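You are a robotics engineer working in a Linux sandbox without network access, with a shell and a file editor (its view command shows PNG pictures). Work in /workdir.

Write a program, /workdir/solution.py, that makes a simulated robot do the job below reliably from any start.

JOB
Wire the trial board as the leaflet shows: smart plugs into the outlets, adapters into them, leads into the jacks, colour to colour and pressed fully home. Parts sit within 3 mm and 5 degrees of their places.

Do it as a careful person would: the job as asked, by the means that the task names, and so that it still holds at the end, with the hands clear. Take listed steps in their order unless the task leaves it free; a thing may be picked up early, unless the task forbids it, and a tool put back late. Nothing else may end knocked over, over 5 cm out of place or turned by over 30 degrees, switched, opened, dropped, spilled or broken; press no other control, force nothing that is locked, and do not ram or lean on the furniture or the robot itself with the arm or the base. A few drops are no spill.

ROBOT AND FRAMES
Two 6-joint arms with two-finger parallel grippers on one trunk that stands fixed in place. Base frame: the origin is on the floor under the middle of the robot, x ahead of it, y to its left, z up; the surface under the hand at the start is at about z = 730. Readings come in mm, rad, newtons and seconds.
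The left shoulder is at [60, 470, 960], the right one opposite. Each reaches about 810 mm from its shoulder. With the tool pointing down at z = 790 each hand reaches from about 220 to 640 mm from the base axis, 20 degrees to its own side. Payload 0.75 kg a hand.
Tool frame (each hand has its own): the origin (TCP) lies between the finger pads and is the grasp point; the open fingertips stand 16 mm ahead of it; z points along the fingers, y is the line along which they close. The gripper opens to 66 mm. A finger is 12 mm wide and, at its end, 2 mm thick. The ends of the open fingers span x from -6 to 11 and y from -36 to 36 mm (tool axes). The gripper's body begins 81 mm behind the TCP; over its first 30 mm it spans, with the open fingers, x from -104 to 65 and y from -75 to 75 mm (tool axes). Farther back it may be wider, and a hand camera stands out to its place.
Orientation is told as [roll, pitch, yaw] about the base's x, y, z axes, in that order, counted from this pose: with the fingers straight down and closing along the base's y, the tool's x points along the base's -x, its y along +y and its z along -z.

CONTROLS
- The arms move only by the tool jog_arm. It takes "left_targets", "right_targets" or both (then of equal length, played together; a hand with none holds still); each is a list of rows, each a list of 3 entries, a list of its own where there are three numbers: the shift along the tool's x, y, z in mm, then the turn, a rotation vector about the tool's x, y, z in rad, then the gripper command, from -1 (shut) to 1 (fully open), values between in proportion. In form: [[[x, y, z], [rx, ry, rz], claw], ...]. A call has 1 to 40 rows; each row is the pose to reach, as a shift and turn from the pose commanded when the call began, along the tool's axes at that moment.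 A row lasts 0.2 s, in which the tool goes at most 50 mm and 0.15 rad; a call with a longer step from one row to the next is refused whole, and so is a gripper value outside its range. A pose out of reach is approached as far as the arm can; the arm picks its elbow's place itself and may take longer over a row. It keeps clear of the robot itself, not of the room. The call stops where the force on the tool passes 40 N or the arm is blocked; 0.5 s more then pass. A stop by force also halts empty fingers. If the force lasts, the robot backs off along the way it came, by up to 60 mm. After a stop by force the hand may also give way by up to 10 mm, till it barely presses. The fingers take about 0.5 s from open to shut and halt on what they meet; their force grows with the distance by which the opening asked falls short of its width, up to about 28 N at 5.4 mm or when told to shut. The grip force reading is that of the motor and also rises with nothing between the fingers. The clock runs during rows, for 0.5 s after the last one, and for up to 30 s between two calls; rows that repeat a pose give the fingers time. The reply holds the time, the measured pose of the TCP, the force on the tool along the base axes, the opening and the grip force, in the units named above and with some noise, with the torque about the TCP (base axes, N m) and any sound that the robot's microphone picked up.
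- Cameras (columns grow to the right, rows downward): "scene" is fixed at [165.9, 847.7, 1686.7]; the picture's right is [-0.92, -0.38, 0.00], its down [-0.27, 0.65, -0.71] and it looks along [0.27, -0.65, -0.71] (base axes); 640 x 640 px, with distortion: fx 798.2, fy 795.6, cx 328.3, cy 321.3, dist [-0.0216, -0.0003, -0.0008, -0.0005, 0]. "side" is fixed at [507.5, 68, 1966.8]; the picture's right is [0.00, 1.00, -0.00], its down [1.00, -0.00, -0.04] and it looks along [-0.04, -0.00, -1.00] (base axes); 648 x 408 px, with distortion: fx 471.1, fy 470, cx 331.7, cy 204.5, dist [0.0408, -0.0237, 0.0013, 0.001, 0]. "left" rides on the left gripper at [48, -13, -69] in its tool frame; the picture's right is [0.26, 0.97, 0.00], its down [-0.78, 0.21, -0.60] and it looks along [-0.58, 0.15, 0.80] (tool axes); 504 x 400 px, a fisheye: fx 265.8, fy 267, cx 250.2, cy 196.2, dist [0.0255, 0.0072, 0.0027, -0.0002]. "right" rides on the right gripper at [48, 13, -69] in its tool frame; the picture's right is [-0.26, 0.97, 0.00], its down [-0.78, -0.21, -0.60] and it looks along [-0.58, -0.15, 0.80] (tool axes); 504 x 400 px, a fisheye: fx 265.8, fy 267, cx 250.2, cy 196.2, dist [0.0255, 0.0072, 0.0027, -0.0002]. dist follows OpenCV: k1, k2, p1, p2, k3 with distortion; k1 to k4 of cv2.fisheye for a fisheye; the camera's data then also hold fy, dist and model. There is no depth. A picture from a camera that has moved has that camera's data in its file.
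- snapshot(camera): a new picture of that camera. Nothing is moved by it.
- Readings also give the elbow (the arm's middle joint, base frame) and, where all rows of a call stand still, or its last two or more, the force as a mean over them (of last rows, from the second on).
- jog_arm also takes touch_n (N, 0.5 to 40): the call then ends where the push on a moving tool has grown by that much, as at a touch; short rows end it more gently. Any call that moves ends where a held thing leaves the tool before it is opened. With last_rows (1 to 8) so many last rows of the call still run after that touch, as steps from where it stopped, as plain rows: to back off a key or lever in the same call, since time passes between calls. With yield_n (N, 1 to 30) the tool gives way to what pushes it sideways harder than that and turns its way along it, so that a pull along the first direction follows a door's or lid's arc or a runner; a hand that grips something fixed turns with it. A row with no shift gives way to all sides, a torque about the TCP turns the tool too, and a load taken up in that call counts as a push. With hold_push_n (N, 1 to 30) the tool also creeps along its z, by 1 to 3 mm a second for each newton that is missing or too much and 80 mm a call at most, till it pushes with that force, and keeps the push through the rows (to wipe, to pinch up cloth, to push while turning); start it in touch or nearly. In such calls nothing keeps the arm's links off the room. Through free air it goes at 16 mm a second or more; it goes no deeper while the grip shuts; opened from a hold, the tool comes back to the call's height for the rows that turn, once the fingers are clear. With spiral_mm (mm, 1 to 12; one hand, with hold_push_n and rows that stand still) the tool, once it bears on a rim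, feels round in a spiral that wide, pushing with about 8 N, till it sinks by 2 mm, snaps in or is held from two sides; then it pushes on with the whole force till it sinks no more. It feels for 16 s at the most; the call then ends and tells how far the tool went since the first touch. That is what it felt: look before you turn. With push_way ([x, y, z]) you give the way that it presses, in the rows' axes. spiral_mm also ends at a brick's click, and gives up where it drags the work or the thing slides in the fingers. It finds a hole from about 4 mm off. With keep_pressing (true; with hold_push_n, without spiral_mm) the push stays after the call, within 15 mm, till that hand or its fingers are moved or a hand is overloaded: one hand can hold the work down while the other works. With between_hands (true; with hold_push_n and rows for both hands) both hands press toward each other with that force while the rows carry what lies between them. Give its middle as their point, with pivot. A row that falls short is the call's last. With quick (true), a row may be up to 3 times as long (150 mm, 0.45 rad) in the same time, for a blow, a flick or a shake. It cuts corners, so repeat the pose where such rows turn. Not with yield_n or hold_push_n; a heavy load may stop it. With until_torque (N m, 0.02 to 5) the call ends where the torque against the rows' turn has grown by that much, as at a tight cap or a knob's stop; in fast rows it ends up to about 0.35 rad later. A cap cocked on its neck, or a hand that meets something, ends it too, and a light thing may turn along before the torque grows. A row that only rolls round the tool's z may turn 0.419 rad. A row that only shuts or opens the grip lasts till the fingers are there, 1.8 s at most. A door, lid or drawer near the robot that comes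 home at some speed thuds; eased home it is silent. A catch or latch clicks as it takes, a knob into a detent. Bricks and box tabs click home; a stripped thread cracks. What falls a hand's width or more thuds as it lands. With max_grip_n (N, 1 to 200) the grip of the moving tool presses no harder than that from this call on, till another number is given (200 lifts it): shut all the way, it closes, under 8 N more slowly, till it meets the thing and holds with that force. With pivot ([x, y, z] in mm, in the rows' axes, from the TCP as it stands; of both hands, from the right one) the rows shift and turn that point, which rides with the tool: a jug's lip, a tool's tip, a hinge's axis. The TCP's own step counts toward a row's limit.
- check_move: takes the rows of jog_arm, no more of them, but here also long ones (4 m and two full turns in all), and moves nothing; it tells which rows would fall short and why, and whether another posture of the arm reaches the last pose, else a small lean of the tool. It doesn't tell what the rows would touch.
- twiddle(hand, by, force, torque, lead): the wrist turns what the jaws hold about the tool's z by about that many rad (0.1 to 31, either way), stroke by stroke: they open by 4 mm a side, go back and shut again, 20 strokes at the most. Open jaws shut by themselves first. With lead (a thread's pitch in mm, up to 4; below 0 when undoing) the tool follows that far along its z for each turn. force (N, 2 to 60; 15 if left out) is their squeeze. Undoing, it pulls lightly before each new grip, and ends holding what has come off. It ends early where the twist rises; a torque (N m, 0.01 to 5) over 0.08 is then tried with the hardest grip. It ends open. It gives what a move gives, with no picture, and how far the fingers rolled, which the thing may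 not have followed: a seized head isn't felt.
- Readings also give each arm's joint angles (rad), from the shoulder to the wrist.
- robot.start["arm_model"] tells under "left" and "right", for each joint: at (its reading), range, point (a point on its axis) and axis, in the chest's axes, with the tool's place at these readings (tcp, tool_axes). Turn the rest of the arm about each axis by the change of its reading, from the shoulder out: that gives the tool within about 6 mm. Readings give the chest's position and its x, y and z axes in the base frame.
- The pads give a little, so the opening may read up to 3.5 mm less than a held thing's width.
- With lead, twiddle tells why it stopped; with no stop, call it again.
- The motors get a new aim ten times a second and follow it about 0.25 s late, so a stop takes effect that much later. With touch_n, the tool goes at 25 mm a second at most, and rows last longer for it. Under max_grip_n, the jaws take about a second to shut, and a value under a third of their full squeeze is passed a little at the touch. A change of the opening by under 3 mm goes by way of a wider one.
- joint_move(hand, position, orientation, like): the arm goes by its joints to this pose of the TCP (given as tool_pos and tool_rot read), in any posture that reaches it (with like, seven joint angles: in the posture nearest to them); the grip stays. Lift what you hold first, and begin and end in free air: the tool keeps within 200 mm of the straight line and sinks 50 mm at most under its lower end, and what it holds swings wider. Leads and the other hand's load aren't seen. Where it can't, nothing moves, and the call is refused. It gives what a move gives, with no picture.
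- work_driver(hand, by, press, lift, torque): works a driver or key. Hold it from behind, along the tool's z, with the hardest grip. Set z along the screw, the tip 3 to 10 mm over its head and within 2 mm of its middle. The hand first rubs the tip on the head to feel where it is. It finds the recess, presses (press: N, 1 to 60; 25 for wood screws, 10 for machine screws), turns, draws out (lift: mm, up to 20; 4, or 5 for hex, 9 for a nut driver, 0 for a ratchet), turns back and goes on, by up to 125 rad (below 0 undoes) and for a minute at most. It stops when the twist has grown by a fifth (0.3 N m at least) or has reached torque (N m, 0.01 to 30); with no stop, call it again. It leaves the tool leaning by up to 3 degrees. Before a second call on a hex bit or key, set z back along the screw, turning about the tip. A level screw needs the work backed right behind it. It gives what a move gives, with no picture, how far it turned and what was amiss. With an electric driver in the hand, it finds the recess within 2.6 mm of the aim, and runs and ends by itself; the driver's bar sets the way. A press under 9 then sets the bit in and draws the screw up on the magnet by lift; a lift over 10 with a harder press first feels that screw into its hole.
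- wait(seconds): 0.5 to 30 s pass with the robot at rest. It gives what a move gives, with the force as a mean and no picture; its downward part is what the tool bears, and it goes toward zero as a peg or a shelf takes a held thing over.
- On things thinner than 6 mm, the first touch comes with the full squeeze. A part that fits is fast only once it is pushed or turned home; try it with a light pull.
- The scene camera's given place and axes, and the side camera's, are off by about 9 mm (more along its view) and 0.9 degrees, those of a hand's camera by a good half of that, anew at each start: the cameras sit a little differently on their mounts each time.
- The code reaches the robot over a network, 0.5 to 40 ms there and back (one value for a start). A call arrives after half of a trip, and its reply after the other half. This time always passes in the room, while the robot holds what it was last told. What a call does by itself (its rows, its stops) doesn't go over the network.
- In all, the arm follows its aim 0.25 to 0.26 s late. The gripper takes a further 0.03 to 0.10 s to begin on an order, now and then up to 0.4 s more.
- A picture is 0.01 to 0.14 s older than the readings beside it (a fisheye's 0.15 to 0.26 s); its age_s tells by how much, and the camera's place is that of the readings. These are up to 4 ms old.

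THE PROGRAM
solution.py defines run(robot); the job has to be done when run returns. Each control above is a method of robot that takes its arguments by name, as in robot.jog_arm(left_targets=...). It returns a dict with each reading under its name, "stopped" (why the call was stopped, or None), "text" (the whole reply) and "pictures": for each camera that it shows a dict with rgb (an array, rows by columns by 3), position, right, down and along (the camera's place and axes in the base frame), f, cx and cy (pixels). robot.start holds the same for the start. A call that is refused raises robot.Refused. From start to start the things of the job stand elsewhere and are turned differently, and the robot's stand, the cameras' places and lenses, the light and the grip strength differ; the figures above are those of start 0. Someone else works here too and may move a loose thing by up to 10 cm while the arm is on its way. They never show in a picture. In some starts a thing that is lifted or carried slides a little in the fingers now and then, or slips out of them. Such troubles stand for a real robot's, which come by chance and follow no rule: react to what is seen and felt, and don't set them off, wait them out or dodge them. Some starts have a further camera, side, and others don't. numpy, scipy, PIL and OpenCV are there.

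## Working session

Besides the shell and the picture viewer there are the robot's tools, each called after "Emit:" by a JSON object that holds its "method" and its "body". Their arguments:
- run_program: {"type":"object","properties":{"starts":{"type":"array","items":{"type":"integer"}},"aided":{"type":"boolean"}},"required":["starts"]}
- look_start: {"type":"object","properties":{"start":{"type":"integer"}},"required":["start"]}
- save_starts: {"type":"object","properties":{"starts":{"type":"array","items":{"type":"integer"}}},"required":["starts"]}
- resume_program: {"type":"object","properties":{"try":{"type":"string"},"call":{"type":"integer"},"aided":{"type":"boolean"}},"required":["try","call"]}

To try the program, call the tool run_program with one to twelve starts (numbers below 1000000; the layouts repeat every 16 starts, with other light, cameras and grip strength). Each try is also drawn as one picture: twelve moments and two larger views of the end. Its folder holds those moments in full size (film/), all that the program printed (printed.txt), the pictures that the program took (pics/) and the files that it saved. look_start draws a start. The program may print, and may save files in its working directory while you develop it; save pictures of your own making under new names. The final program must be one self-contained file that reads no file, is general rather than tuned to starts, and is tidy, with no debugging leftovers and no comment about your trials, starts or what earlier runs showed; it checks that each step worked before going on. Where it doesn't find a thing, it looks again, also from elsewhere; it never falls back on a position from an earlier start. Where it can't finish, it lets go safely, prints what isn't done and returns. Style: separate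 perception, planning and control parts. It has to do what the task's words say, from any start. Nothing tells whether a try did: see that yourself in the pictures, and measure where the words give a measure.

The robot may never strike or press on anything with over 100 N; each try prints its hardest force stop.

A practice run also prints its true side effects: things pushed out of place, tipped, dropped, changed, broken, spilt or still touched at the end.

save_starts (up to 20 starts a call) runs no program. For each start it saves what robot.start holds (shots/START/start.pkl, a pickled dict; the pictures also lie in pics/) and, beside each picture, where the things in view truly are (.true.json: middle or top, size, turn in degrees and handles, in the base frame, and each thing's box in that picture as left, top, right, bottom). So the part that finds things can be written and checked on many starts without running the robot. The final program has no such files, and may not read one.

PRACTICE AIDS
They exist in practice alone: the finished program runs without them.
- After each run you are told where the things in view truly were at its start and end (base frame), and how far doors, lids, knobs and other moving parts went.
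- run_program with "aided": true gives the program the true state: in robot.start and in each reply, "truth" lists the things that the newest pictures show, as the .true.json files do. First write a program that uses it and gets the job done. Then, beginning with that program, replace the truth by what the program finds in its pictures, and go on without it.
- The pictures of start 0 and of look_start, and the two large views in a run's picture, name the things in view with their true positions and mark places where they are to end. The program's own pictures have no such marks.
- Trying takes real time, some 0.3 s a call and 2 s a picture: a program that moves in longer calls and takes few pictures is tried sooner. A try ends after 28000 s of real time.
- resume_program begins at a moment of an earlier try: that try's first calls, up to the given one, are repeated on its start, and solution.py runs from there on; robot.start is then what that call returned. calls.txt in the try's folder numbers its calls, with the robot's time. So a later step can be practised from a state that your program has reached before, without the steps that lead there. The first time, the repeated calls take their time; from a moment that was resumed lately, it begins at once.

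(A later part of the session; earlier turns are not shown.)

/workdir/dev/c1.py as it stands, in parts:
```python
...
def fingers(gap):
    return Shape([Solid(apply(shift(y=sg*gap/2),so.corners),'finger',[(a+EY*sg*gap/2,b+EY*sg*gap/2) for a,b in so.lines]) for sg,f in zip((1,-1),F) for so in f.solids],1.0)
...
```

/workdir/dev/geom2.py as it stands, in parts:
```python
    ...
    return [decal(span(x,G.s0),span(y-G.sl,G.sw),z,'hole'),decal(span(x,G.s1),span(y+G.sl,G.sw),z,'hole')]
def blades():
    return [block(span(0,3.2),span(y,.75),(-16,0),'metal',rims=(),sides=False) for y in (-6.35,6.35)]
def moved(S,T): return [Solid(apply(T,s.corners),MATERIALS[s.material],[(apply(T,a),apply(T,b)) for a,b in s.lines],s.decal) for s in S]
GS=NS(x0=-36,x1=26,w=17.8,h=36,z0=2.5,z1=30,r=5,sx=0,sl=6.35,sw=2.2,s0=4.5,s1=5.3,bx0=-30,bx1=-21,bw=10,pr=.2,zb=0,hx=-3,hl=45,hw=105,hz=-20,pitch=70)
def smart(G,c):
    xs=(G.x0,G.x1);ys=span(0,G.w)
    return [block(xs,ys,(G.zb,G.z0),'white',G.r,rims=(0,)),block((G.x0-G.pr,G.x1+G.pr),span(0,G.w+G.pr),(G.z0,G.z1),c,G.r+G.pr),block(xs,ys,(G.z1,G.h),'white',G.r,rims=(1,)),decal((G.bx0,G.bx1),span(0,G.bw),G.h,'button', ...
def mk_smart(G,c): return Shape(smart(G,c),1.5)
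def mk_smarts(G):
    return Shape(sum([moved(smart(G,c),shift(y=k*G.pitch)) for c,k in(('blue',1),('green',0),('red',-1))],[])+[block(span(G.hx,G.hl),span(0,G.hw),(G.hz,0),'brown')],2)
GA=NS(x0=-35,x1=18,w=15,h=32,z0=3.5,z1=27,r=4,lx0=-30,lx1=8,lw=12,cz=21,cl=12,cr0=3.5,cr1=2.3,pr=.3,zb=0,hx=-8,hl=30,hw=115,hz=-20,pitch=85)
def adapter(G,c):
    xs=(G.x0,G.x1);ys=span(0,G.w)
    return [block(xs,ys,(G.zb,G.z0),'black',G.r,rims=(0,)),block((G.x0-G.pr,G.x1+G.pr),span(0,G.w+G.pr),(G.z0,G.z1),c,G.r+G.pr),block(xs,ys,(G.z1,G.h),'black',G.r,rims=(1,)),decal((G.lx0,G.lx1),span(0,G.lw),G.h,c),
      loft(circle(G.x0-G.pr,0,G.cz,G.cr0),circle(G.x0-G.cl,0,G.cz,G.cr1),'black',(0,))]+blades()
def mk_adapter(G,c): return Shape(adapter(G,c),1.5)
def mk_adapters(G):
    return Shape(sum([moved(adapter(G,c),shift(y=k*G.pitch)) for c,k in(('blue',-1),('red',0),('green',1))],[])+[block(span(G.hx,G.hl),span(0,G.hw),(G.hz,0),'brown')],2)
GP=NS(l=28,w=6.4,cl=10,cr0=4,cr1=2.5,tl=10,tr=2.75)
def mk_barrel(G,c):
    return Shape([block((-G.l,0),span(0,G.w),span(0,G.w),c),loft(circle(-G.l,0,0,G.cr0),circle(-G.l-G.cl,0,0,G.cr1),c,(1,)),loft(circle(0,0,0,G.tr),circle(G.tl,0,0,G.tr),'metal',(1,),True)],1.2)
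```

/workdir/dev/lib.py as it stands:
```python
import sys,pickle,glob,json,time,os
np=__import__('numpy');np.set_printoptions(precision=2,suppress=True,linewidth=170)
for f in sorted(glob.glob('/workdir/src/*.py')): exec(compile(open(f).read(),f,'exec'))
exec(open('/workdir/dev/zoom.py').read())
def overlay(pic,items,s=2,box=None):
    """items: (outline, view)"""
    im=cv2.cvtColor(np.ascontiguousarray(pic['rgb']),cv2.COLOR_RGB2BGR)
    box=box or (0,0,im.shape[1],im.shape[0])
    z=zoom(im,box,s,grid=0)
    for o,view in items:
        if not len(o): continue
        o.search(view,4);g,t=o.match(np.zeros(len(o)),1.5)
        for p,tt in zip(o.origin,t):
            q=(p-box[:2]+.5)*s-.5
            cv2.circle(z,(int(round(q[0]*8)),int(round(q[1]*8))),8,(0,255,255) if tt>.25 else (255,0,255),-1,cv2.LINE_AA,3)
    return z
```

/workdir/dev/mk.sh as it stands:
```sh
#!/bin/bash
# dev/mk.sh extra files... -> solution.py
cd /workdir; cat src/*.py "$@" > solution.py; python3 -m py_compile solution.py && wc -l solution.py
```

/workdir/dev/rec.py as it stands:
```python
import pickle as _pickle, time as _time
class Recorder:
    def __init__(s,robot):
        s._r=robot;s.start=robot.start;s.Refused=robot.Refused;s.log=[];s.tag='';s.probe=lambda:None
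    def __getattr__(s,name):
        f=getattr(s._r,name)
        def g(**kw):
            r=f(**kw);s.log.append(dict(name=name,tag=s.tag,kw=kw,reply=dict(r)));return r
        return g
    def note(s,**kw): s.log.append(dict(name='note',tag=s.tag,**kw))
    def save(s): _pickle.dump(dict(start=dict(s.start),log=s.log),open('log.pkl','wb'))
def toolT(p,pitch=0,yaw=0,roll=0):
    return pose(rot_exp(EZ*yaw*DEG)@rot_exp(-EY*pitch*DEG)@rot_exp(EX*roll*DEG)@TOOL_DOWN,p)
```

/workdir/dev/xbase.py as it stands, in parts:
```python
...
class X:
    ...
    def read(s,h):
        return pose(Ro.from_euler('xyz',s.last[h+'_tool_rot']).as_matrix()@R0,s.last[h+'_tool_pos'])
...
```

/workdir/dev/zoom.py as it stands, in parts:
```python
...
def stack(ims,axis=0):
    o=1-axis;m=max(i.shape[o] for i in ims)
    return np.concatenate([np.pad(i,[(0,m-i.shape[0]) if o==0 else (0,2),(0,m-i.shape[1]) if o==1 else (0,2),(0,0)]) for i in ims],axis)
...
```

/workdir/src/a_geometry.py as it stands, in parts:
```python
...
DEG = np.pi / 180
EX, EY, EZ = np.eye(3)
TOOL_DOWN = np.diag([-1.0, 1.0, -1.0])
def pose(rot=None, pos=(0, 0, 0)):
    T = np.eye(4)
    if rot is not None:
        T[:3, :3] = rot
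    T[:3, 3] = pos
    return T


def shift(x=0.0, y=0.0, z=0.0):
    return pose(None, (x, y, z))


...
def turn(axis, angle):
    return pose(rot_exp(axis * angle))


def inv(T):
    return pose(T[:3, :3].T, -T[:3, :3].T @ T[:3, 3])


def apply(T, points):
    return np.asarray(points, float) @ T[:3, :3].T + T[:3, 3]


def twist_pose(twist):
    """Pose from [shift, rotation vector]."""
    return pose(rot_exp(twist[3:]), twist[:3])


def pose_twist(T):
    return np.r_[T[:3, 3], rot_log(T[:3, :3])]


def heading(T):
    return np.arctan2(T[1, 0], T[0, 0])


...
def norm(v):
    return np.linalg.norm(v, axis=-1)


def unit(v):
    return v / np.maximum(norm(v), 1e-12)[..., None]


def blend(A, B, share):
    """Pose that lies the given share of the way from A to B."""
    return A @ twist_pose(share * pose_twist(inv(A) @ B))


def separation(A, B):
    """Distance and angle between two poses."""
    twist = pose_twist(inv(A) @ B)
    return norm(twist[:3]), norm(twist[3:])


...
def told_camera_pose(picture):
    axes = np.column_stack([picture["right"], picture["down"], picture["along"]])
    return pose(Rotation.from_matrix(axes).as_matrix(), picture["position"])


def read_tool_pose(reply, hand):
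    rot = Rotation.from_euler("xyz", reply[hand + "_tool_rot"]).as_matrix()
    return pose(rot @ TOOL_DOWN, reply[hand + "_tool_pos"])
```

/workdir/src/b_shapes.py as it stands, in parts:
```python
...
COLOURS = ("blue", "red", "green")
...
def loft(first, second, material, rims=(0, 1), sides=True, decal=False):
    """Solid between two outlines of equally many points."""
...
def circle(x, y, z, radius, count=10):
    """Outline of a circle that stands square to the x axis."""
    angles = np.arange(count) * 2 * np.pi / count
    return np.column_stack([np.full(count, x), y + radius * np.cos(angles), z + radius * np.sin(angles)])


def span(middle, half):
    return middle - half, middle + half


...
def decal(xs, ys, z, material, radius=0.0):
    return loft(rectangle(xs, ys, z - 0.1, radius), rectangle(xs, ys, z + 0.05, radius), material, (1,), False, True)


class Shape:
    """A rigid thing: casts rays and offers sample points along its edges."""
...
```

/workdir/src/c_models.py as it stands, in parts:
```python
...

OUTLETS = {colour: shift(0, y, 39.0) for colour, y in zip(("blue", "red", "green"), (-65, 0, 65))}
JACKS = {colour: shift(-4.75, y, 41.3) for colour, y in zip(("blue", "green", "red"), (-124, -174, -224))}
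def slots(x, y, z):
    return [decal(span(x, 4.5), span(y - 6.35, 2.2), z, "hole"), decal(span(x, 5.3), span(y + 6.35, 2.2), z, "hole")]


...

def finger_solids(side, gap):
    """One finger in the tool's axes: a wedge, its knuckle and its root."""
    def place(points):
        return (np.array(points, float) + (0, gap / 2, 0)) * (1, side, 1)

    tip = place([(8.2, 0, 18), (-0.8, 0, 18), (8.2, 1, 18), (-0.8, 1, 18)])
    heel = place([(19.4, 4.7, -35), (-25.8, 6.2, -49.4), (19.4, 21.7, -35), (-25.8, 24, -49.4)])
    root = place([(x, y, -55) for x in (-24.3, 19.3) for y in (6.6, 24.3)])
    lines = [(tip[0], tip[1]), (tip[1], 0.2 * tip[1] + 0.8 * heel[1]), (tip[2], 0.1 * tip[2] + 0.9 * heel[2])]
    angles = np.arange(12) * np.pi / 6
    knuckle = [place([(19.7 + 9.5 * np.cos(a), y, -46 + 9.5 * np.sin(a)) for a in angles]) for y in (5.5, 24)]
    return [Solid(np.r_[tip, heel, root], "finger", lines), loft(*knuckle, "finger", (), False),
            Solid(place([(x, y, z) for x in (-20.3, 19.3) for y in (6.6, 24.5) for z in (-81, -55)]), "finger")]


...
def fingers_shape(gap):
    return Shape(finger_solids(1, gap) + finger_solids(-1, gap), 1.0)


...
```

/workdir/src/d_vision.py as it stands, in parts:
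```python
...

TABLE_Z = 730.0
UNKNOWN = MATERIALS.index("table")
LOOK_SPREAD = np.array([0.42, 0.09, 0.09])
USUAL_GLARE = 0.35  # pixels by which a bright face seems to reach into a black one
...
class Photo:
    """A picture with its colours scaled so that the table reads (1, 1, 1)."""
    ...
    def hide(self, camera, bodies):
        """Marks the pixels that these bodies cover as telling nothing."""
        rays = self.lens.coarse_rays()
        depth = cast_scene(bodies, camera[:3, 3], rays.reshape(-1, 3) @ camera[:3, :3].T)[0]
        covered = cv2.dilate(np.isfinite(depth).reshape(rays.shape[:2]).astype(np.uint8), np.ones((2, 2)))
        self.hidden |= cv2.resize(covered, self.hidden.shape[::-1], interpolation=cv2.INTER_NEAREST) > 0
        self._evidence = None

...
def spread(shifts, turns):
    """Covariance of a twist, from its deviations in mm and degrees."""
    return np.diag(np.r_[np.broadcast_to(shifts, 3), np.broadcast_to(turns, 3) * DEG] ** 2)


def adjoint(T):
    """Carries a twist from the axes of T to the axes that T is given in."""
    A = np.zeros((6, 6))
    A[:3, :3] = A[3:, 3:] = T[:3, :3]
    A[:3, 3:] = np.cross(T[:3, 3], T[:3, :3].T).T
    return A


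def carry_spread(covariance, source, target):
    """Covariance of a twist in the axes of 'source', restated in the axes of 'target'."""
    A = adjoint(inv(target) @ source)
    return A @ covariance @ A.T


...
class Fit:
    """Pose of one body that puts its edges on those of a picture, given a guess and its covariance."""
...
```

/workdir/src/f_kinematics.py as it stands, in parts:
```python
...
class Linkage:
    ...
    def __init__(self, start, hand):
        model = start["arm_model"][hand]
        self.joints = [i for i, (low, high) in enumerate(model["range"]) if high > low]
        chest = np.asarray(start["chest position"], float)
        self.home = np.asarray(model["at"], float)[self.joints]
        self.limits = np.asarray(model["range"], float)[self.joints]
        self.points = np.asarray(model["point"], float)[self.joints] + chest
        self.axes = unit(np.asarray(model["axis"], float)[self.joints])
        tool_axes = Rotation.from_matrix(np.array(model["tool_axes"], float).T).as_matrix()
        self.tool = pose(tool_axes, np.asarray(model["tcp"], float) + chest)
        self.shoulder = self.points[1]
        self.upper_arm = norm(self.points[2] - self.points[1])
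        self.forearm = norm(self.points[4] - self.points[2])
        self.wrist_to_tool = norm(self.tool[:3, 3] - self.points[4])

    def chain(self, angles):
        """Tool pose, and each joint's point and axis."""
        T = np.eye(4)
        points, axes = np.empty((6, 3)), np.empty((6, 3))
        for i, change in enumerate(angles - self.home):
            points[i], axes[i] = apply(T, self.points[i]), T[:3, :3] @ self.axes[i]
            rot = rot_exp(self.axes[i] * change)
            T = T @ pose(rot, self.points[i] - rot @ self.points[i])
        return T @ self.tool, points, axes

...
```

View /workdir/v/a.png

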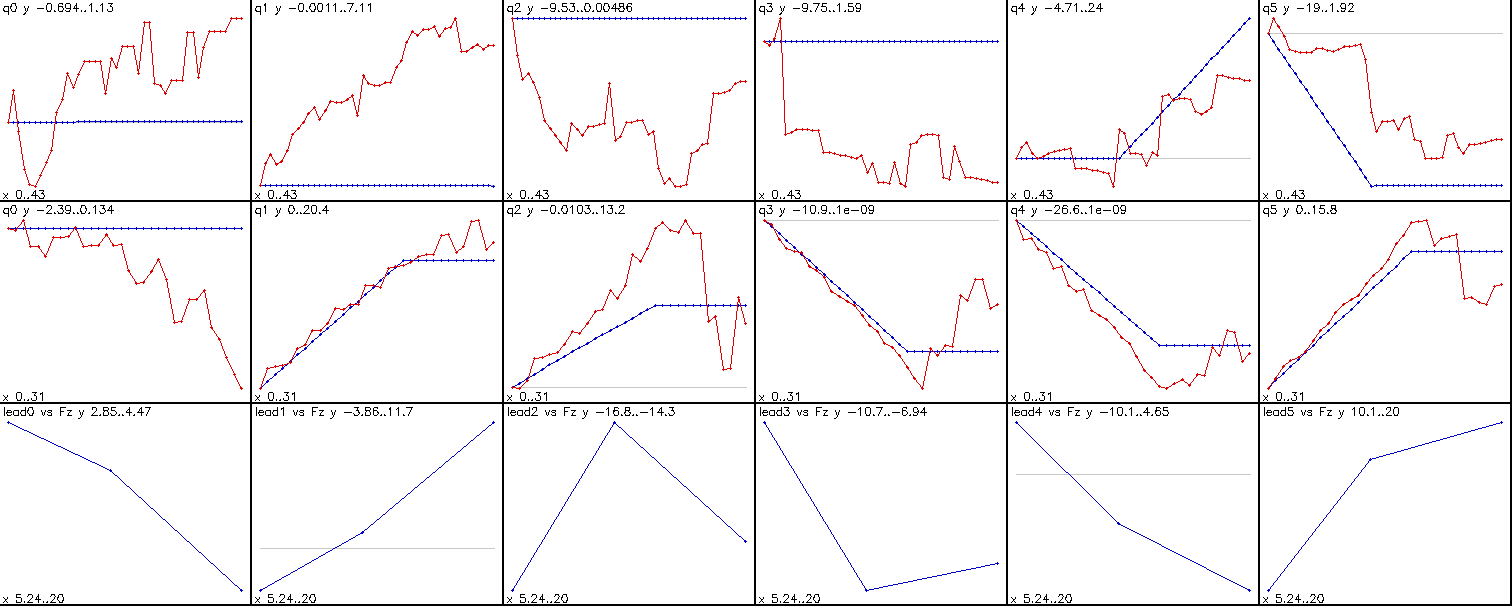

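```bash
cd /workdir; mkdir -p dev/old; cp src/f_kinematics.py src/k_arm.py dev/old/; cat > src/a0_tmp <<'E'
E
rm src/a0_tmp; python3 - <<'E'
p='src/a_geometry.py';s=open(p).read()
s=s.replace('''def inv(T):
    return pose(T[:3, :3].T, -T[:3, :3].T @ T[:3, 3])
''','''def inv(T):
    """Inverse of a pose, or of each of many."""
    out = np.array(T, float)
    out[..., :3, :3] = np.swapaxes(T[..., :3, :3], -1, -2)
    out[..., :3, 3] = -(out[..., :3, :3] @ T[..., :3, 3:])[..., 0]
    return out
''')
s=s.replace('''def unit(v):''','''def dot(a, b):
    return (a * b).sum(-1)


def unit(v):''')
open(p,'w').write(s)
E
git init -q 2>/dev/null; rm -rf .git; rm src/f_kinematics.py; cat > src/e_kinematics.py <<'E'
# =============================================================================
# Perception: where the hands truly are
# =============================================================================

HANDS = ("left", "right")


class Linkage:
    """Kinematics of one arm, from the robot's own description; works on one posture or on many.

    The angles are those of waist, shoulder, elbow, forearm roll, wrist bend and wrist roll.
    """

    def __init__(self, start, hand):
        model = start["arm_model"][hand]
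        joints = [i for i, (low, high) in enumerate(model["range"]) if high > low]
        chest = np.asarray(start["chest position"], float)
        points = np.asarray(model["point"], float)[joints] + chest
        tool_axes = Rotation.from_matrix(np.array(model["tool_axes"], float).T).as_matrix()
        tool = pose(tool_axes, np.asarray(model["tcp"], float) + chest)
        self.shoulder = points[1]
        self.upper_arm, self.forearm = norm(points[2] - points[1]), norm(points[4] - points[2])
        self.hand_length = norm(tool[:3, 3] - points[4])
        home = self.solve(tool)
        signs = np.sign(dot(self.chain(home)[2], np.asarray(model["axis"], float)[joints]))
        travel = (np.asarray(model["range"], float) - np.asarray(model["at"], float)[:, None])[joints]
        self.limits = np.sort(home[:, None] + signs[:, None] * travel).T

    def chain(self, angles):
        """Tool pose, and each joint's point and axis."""
        waist, lean, elbow, roll, bend, spin = (angles[..., i, None] for i in range(6))
        out, side = np.cos(waist) * EX + np.sin(waist) * EY, np.cos(waist) * EY - np.sin(waist) * EX
        fore = np.sin(lean + elbow) * out + np.cos(lean + elbow) * EZ
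        hinge = np.cos(roll) * side + np.sin(roll) * np.cross(fore, side)
        z = np.cos(bend) * fore + np.sin(bend) * np.cross(hinge, fore)
        y = np.cos(spin) * hinge + np.sin(spin) * np.cross(z, hinge)
        shoulder = self.shoulder + 0 * out
        elbow_point = shoulder + self.upper_arm * (np.sin(lean) * out + np.cos(lean) * EZ)
        wrist = elbow_point + self.forearm * fore
        T = np.zeros(angles.shape[:-1] + (4, 4))
        T[..., :3, :] = np.stack([np.cross(y, z), y, z, wrist + self.hand_length * z], -1)
        T[..., 3, 3] = 1
        return (T, np.stack([shoulder, shoulder, elbow_point, wrist, wrist, wrist], -2),
                np.stack([EZ + 0 * out, side, side, fore, hinge, z], -2))

    def forward(self, angles):
        return self.chain(angles)[0]

    def jacobian(self, angles):
        """The tool's twist, in its own axes, for a turn of each joint."""
        T, points, axes = self.chain(angles)
        return np.hstack([np.cross(axes, T[:3, 3] - points) @ T[:3, :3], axes @ T[:3, :3]]).T

    def to_wrist(self, T):
        return T[..., :3, 3] - self.hand_length * T[..., :3, 2] - self.shoulder

    def spare_reach(self, T):
        return self.upper_arm + self.forearm - norm(self.to_wrist(T))

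    def solve(self, T):
        """Angles for a pose; for one out of reach, those of the stretched arm."""
        a, b, wrist = self.upper_arm, self.forearm, self.to_wrist(T)
        distance = np.clip(norm(wrist), 50, a + b)
        waist = np.arctan2(wrist[..., 1], wrist[..., 0])
        lean = (np.arctan2(norm(wrist[..., :2]), wrist[..., 2])
                - np.arccos(np.clip((a * a + distance ** 2 - b * b) / (2 * a * distance), -1, 1)))
        elbow = np.arccos(np.clip((distance ** 2 - a * a - b * b) / (2 * a * b), -1, 1))
        angles = np.stack([waist, lean, elbow] + [0 * waist] * 3, -1)
        axes = self.chain(angles)[2]
        side, fore, y, z = axes[..., 1, :], axes[..., 3, :], T[..., :3, 1], T[..., :3, 2]
        roll = np.arctan2(dot(z, side), dot(z, np.cross(side, fore)))
        hinge = np.cos(roll)[..., None] * side + np.sin(roll)[..., None] * np.cross(fore, side)
        angles[..., 3], angles[..., 4] = roll, np.arccos(np.clip(dot(z, fore), -1, 1))
        angles[..., 5] = np.arctan2(dot(y, np.cross(z, hinge)), dot(y, hinge))
        return angles

    def loads(self, angles):
        """Rough torque (N m) of the arm's own weight on each joint."""
        T, points, axes = self.chain(angles)
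        elbow, wrist = points[..., 2, :], points[..., 4, :]
        torque = 0
        for joints, middle in ((2, (self.shoulder + elbow) / 2), (3, (elbow + wrist) / 2),
                               (6, 0.6 * wrist + 0.4 * T[..., :3, 3])):
            torque += dot(np.cross(middle[..., None, :] - points, -0.008 * EZ), axes) * (np.arange(6) < joints)
        return torque


class ArmModel:
    """Turns read angles into the true pose of the tool: joint offsets, sag under load and a tool offset."""

    DOUBT = np.r_[np.array([1.5, 1.5, 2, 2, 2, 3]) * DEG, 1e-6, 0.003, 0.004, 0.01, 0.01, 1e-6, 2, 2, 2, np.full(3, 0.7 * DEG)]

    def __init__(self, start, hand):
        self.linkage = Linkage(start, hand)
        self.errors = np.zeros(len(self.DOUBT))

    def bent(self, angles):
        return angles + self.errors[:6] + self.errors[6:12] * self.linkage.loads(angles)

    def tool(self, angles):
        return self.linkage.forward(self.bent(angles)) @ twist_pose(self.errors[12:])

    def angles(self, tool):
        true = self.linkage.solve(tool @ inv(twist_pose(self.errors[12:])))
        rough = true - self.errors[:6]
        return rough - self.errors[6:12] * self.linkage.loads(rough)

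    def slopes(self, angles):
        """The tool's twist for a change of each error."""
        jacobian = self.linkage.jacobian(self.bent(angles))
        return np.hstack([jacobian, jacobian * self.linkage.loads(angles), np.eye(6)])


class Calibration:
    """Both arms' errors and the board's place on the table, from all sightings of the board."""

    UNMODELLED = spread(0.6, 0.2)
    SIZE = len(ArmModel.DOUBT)
    PLANAR = [0, 1, 5]

    def __init__(self, start):
        self.arms = {hand: ArmModel(start, hand) for hand in HANDS}
        self.board = None
        self.sightings = []
        self.prior = 1 / np.r_[ArmModel.DOUBT, ArmModel.DOUBT, 200, 200, 1] ** 2
        self.covariance = np.diag(1 / self.prior)

    def block(self, hand):
        first = HANDS.index(hand) * self.SIZE
        return slice(first, first + self.SIZE)

    def slopes(self, hand, angles, tool):
        """Change of the board's pose as this tool should see it, for each unknown."""
        slopes = np.zeros((6, len(self.prior)))
        slopes[:, self.block(hand)] = -adjoint(inv(self.board) @ tool) @ self.arms[hand].slopes(angles)
        slopes[:, -3:] = np.eye(6)[:, self.PLANAR]
        return slopes

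    def tool_doubt(self, hand, angles):
        slopes, block = self.arms[hand].slopes(angles), self.block(hand)
        return slopes @ self.covariance[block, block] @ slopes.T + self.UNMODELLED

    def board_doubt(self, hand, angles):
        tool = self.arms[hand].tool(angles)
        slopes = self.slopes(hand, angles, tool)
        return slopes @ self.covariance @ slopes.T + carry_spread(self.UNMODELLED, tool, self.board)

    def add(self, hand, angles, seen, covariance):
        """Takes in the board's pose as seen from the tool at these angles."""
        if self.board is None:
            T = self.arms[hand].tool(angles) @ seen
            self.board = shift(T[0, 3], T[1, 3], TABLE_Z) @ turn(EZ, heading(T))
        weight = np.linalg.inv(covariance + carry_spread(self.UNMODELLED, np.eye(4), seen))
        self.sightings = self.sightings[:16] + self.sightings[16:][-24:] + [(hand, angles, seen, weight)]
        for _ in range(3 if len(self.sightings) < 12 else 1):
            self.improve()

    def improve(self):
        values = np.r_[self.arms["left"].errors, self.arms["right"].errors, 0, 0, 0]
        normal, pull = np.diag(self.prior), -self.prior * values
        for hand, angles, seen, weight in self.sightings:
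            tool = self.arms[hand].tool(angles)
            miss, slopes = pose_twist(inv(self.board) @ tool @ seen), self.slopes(hand, angles, tool)
            weight = weight * min(1.0, 5 / np.sqrt(miss @ weight @ miss + 1e-9))
            normal += slopes.T @ weight @ slopes
            pull += slopes.T @ weight @ miss
        self.covariance = np.linalg.inv(normal)
        step = self.covariance @ pull
        for hand in HANDS:
            self.arms[hand].errors += step[self.block(hand)]
        self.board = self.board @ shift(*step[-3:-1]) @ turn(EZ, step[-1])


E
cat > /tmp/q.py <<'E'
exec(open('dev/lib.py').read())
D=pickle.load(open('dev/boardviews2.pkl','rb'));B=shift(494,38,730)
for run in sorted({d['run'] for d in D})[1:]:
    V=[d for d in D if d['run']==run];C=Calibration(V[0]['start']);out=[];t=time.time()
    for d in V:
        X=shift(3.7,0,2)@d['X'];T=d['C']@inv(X);m=C.arms[d['hand']];q=m.linkage.solve(d['read']);assert separation(m.linkage.forward(q),d['read'])[0]<1e-6
        seen=inv(T)@B
        if C.board is not None:
            e=pose_twist(inv(m.tool(q))@C.board@inv(seen));miss=pose_twist(inv(C.board)@m.tool(q)@seen);out.append(f"{d['hand'][0]}{norm(e[:3]):.1f}/{norm(e[3:])/DEG:.1f}({miss@np.linalg.solve(C.board_doubt(d['hand'],q),miss):.0f})")
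        C.add(d['hand'],q,seen,spread(.2,.1))
    print(run,' '.join(out),C.board[:3,3],round(time.time()-t,2),separation(m.tool(m.angles(T)),T))
print(m.linkage.limits)
E
python3 /tmp/q.py
```

```text
runs/005_start11 r4.0/0.5(9) r0.3/0.9(10) r1.9/0.2(2) r2.2/1.1(15) r2.6/0.5(7) r1.0/0.3(2) l3.8/6.8(6) l1.6/0.1(1) l1.2/0.3(2) l0.6/0.1(1) l1.8/0.3(3) l0.6/0.7(3) l3.0/0.5(9) l1.2/0.2(3) [501.42  26.9  730.  ] 1.0 (np.float64(0.0040535407731304655), np.float64(2.090509060116595e-06))
runs/005_start14 r0.8/0.1(1) r1.2/0.4(4) r0.4/0.1(0) r1.4/0.3(2) r1.1/0.6(3) r1.2/0.7(7) r1.3/0.3(5) r1.3/0.3(4) r1.8/0.4(9) r0.4/0.1(0) r0.9/0.2(2) l5.7/1.9(1) l3.0/0.0(3) l2.1/0.3(6) l1.2/0.1(2) l1.7/0.3(3) l2.5/0.8(9) l3.1/0.8(14) l2.2/0.3(11) [509.91  29.32 730.  ] 1.36 (np.float64(0.005481203231461613), np.float64(9.047776363562778e-06))
runs/005_start5 r1.3/0.1(1) r1.6/0.5(3) r1.1/0.2(1) r1.7/0.4(4) r1.5/0.6(4) r0.9/0.8(7) r1.7/0.6(11) r0.8/0.3(3) r1.3/0.4(6) r0.6/0.1(1) r1.7/0.2(6) l8.6/2.3(1) l1.1/0.2(0) l1.0/0.3(1) l1.1/0.0(1) l0.4/0.2(1) l2.0/0.5(4) l1.9/0.5(6) l0.5/0.3(2) [500.13  29.41 730.  ] 1.4 (np.float64(0.013907759057072817), np.float64(1.6599167159216426e-05))
runs/005_start9 r1.7/0.4(3) r1.9/0.3(5) r1.1/0.1(1) r1.0/0.5(2) r0.4/0.4(2) r2.0/0.5(4) r1.5/0.2(3) r0.7/0.1(1) r1.2/0.3(5) r0.5/0.4(3) r1.3/0.2(3) l6.1/3.4(3) l1.2/0.2(0) l1.0/0.4(1) l1.4/0.1(2) l1.7/0.2(3) l1.7/0.4(5) l2.1/0.4(4) l0.9/0.1(2) [500.83  28.57 730.  ] 1.49 (np.float64(0.029667950351854), np.float64(4.8371774463249894e-05))
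[[-3.05 -1.62 -0.16 -3.05 -1.83 -3.06]
 [ 3.05  1.42  2.91  3.06  2.2   3.05]]
```

```bash
cd /workdir; python3 - <<'E'
p='src/c_models.py';s=open(p).read()
a=s.index('def finger_solids')
new='''def blades():
    return [block(span(0, 3.2), span(y, 0.75), (-16, 0), "metal", rims=(), sides=False) for y in (-6.35, 6.35)]


def banded_case(xs, half_width, levels, radius, proud, material, colour):
    """A rounded case with a coloured band that stands a little proud of it."""
    ys, wider = span(0, half_width), (-proud, proud)
    return [block(xs, ys, (0, levels[0]), material, radius, rims=(0,)),
            block(np.add(xs, wider), np.add(ys, wider), levels[:2], colour, radius + proud),
            block(xs, ys, levels[1:], material, radius, rims=(1,))]


def smart_plug_solids(colour):
    return (banded_case((-35.7, 25.6), 17.75, (4.2, 29.4, 36.3), 3.9, 0.2, "white", colour) + slots(0, 0, 36.3)
            + [decal((-31.7, -23.5), span(0, 9), 36.3, "button", 2)] + blades())


def adapter_solids(colour):
    return (banded_case((-34, 20), 14.9, (4.6, 27, 32), 2.5, 0.4, "black", colour)
            + [decal((-28.8, 7.7), span(0, 12), 32, colour),
               loft(circle(-34.4, 0, 19, 4.1), circle(-45, 0, 19, 2.2), "black", (0,))] + blades())


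def barrel_plug_solids(colour):
    return [block((-28, 0), span(0, 6.4), span(0, 6.4), colour),
            loft(circle(-28, 0, 0, 4), circle(-38, 0, 0, 2.5), colour, (1,)),
            loft(circle(0, 0, 0, 2.75), circle(10, 0, 0, 2.75), "metal", (1,))]


class Kind:
    """One sort of plug.

    case: its box without prongs; way, prong: direction and length of the push into its socket;
    downs: the directions, in its own axes, that point down when it lies on the table;
    pinches: closing axis and the point that comes between the fingertips; holder: the block that it stands in.
    """

    def __init__(self, name, solids, case, way, prong, downs, pinches, holder=None):
        self.name, self.way, self.prong, self.pinches = name, way, prong, pinches
        self.shapes = {colour: Shape(solids(colour), 1.5) for colour in COLOURS}
        self.case = np.array(case, float).T
        self.middle = self.case.mean(0)
        self.holder = holder and Shape([block(*holder, (-21, 0), "brown", rims=(), sides=False)])
        self.on_table = [self.resting(unit(np.array(down, float))) for down in downs]
        self.in_holder = [shift(-self.middle[0], 0, TABLE_Z + 21)] if holder else []

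    def resting(self, down):
        """Pose on the table with the case's middle over the base frame's origin."""
        axis = np.cross(down, -EZ) if abs(down[2]) < 0.999 else EY
        T = turn(unit(axis), np.arccos(-down[2])) @ shift(*-self.middle)
        return shift(z=TABLE_Z - apply(T, self.shapes["red"].corners)[:, 2].min()) @ T


TABLE_Z = 730.0
SMART_PLUG = Kind("smart plug", smart_plug_solids, ((-36, 26), (-18, 18), (0, 36.3)), -EZ, 16,
                  [(16, 0, -22), (-16, 0, -32), EY, -EY, EZ, EX, -EX],
                  [(EY, (0, 0, 18)), (EZ, (-17, 0, 18))], (span(0, 45), span(0, 35)))
ADAPTER = Kind("adapter", adapter_solids, ((-34.4, 20.4), (-15.3, 15.3), (0, 32)), -EZ, 16,
               [(16, 0, -16.5), (-16, 0, -30.5), EY, -EY, EZ, EX],
               [(EY, (0, 0, 16)), (EZ, (-17, 0, 16))], (span(0, 30), span(0, 42)))
BARREL_PLUG = Kind("barrel plug", barrel_plug_solids, ((-28, 0), (-6.4, 6.4), (-6.4, 6.4)), EX, 10,
                   [-EZ], [(EY, (-15, 0, 0))])
KINDS = (SMART_PLUG, ADAPTER, BARREL_PLUG)


'''
s=s[:a]+new+s[a:]
s=s.replace('TABLE_Z = 730.0\nSMART','SMART').replace('OUTLETS = {','TABLE_Z = 730.0\nOUTLETS = {',1)
open(p,'w').write(s)
p='src/d_vision.py';s=open(p).read();s=s.replace('TABLE_Z = 730.0\n','');open(p,'w').write(s)
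E
cat > src/k_arm.py <<'E'
# =============================================================================
# Control: one soft arm, in the angles of its own readings
# =============================================================================

class Arm:
    """Friction makes each joint trail its command by an amount that depends on the way it last went.

    The commands lead by that amount; what is still missing is learnt as a trim.
    """

    ROW_SHIFT, ROW_TURN = 45.0, 0.14
    RUN_UP = np.array([0.004, 0.012, 0.012, 0.006, 0.006, 0.006])

    def __init__(self, robot, hand, linkage):
        self.robot, self.hand, self.linkage = robot, hand, linkage
        self.claw = 1.0
        self.trim = np.zeros((2, 6))
        self.way = np.ones(6, int)
        self.take(robot.start)
        self.aim = self.angles
        self.command = self.pose

    def take(self, reply):
        hand = self.hand
        self.pose = read_tool_pose(reply, hand)
        self.angles = self.linkage.solve(self.pose)
        self.posture = list(reply[hand + "_joint angles"])
        self.force = np.array(reply[hand + "_force"], float)
        self.gap = reply[hand + "_finger_gap"]
        self.text = reply["text"]

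    def lead(self, angles, way):
        """Command minus reading of each joint while it goes down (way 0) or up (way 1)."""
        stretch = norm(self.linkage.to_wrist(self.linkage.forward(angles))[:2]) / 500
        usual = np.array([[-0.002, -0.046 * stretch, -0.014, -0.003, -0.002, -0.002],
                          [0.002, -0.006 * stretch, 0.002, 0.001, 0.002, 0.002]])
        return (usual + self.trim)[way, np.arange(6)]

    def rebase(self):
        """Makes the commanded pose known; the hand has to be in free air."""
        goal = self.linkage.forward(self.angles + self.lead(self.angles, self.way))
        orientation = Rotation.from_matrix(goal[:3, :3] @ TOOL_DOWN).as_euler("xyz")
        try:
            self.take(self.robot.joint_move(hand=self.hand, position=goal[:3, 3].tolist(),
                                            orientation=orientation.tolist(), like=self.posture))
            self.command, self.aim = goal, self.angles
        except self.robot.Refused:
            pass

    def send(self, commands, **options):
        """Plays commanded poses; raises Blocked where the robot stops or falls short."""
        rows, last = [], self.command
        for command in commands:
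            distance, angle = separation(last, command)
            count = int(max(distance / self.ROW_SHIFT, angle / self.ROW_TURN)) + 1
            rows += [blend(last, command, (i + 1) / count) for i in range(count)]
            last = command
        for first in range(0, len(rows), 40):
            batch = rows[first:first + 40]
            twists = [pose_twist(inv(self.command) @ row) for row in batch]
            targets = [[t[:3].tolist(), t[3:].tolist(), self.claw] for t in twists]
            reply = self.robot.jog_arm(**{self.hand + "_targets": targets}, **options)
            self.take(reply)
            self.command = batch[-1]
            if reply["stopped"] or "out of reach" in reply["text"]:
                self.command, self.aim = self.pose, self.angles
                raise Blocked("the %s arm was stopped" % self.hand)

    def commands(self, path, pace):
        """Commanded poses that take the joints through the path, about 'pace' mm to a row."""
        commands, last = [], self.aim
        for goal in path:
            distance, angle = separation(self.linkage.forward(last), self.linkage.forward(goal))
            count = int(max(distance / pace, max(angle, np.abs(goal - last).max()) / min(0.12, pace / 200))) + 1
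            self.way = np.where(np.abs(goal - last) > 0.001, goal > last, self.way).astype(int)
            for angles in np.linspace(last, goal, count + 1)[1:]:
                commands.append(self.linkage.forward(angles + self.lead(angles, self.way)))
            last = goal
        self.aim = last
        return commands

    def move(self, path, pace=35.0):
        commands = self.commands(path, pace)
        self.send(commands + commands[-1:])

    def home_in(self, before, goal, within, tries=4):
        """Comes to the goal from the side of 'before', again and again, till the reading is right there."""
        run_up = np.where(goal >= before, 1, -1) * np.maximum(np.abs(goal - before), self.RUN_UP)
        for _ in range(tries):
            commands = self.commands([goal - run_up], 15) + self.commands([goal], 5)
            self.send(commands + commands[-1:])
            self.trim[self.way, np.arange(6)] += np.clip(goal - self.angles, -0.02, 0.02)
            self.trim = np.clip(self.trim, -0.04, 0.04)
            distance, angle = separation(self.pose, self.linkage.forward(goal))
            if distance + 40 * angle < within:
                break

    def grip(self, gap, **options):
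        self.claw = float(np.clip(gap / 33 - 1, -1, 1))
        self.send([self.command] * 3, **options)


E
cat >> src/a_geometry.py <<'E'
class Trouble(Exception):
    """A step did not work out; the caller decides whether to try again."""


class Blocked(Trouble):
    """The robot stopped a move."""


E
cat > src/f_eyes.py <<'E'
class View:
    """A hand camera's picture, with the poses of the camera and of the fingers that stand in it."""

    def __init__(self, eye, picture, gap):
        self.hand = eye.hand
        self.photo = Photo(picture, eye.glare)
        self.angles = eye.model.linkage.solve(told_camera_pose(picture) @ inv(eye.told_mount))
        self.model, self.mount = eye.model, eye.mount
        self.finger_shape = fingers_shape(int(round(np.clip(gap, 0, 66))))
        self.place()
        self.photo.hide(self.camera, [self.fingers])

    def place(self):
        """Works the poses out from the arm's model as it is now."""
        self.tool = self.model.tool(self.angles)
        self.camera = self.tool @ self.mount
        self.fingers = (self.finger_shape, self.tool)


class Eye:
    """A hand camera. Its place on the hand is measured from where it sees the open fingers."""

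    def __init__(self, robot, hand, model):
        self.robot, self.hand, self.model = robot, hand, model
        self.told_mount = inv(read_tool_pose(robot.start, hand)) @ told_camera_pose(robot.start["pictures"][hand])
        self.mount, self.mount_count = self.told_mount, 0.0
        self.glare, self.glare_weight = USUAL_GLARE, 25.0

    def snapshot(self):
        return self.robot.snapshot(camera=self.hand)["pictures"][self.hand]

    def look(self, gap):
        return View(self, self.snapshot(), gap)

    def measure_mount(self, picture):
        guess = inv(self.told_mount)
        fit = Fit(Photo(picture, self.glare), np.eye(4), [(fingers_shape(66), guess)], 0,
                  carry_spread(spread(5, 0.6), np.eye(4), guess), reaches=(30, 15, 6, 3))
        if fit.quality > 0.6:
            count = fit.count * fit.quality ** 8
            self.mount_count += count
            self.mount = blend(self.mount, inv(fit.pose), count / self.mount_count)

    def measure_glare(self, fit):
        glare, weight = fit.glare()
        self.glare_weight += weight
        self.glare += (np.clip(glare, -0.2, 1.2) - self.glare) * weight / self.glare_weight


E
cat > dev/e5.py <<'E'
def run(robot):
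    robot=Recorder(robot)
    try:
        C=Calibration(robot.start);A={h:Arm(robot,h,C.arms[h].linkage) for h in HANDS}
        for h in HANDS: A[h].rebase()
        def go(h,*v,snap=True):
            A[h].move([C.arms[h].angles(toolT(*v))])
            if snap: robot.snapshot(camera=h)
        go('left',[330,470,980],snap=False)
        for h,s in(('right',-1),('left',1)):
            go(h,[390,s*110,930],0);go(h,[430,s*90,870],25,s*-15);go(h,[380,s*280,960],-10);go(h,[470,s*300,960],20);go(h,[330,s*470,980],snap=False)
        robot.snapshot(camera='scene')
    finally:
        robot.save()
E
dev/mk.sh dev/rec.py dev/e5.py
```

```text
1048 solution.py
```

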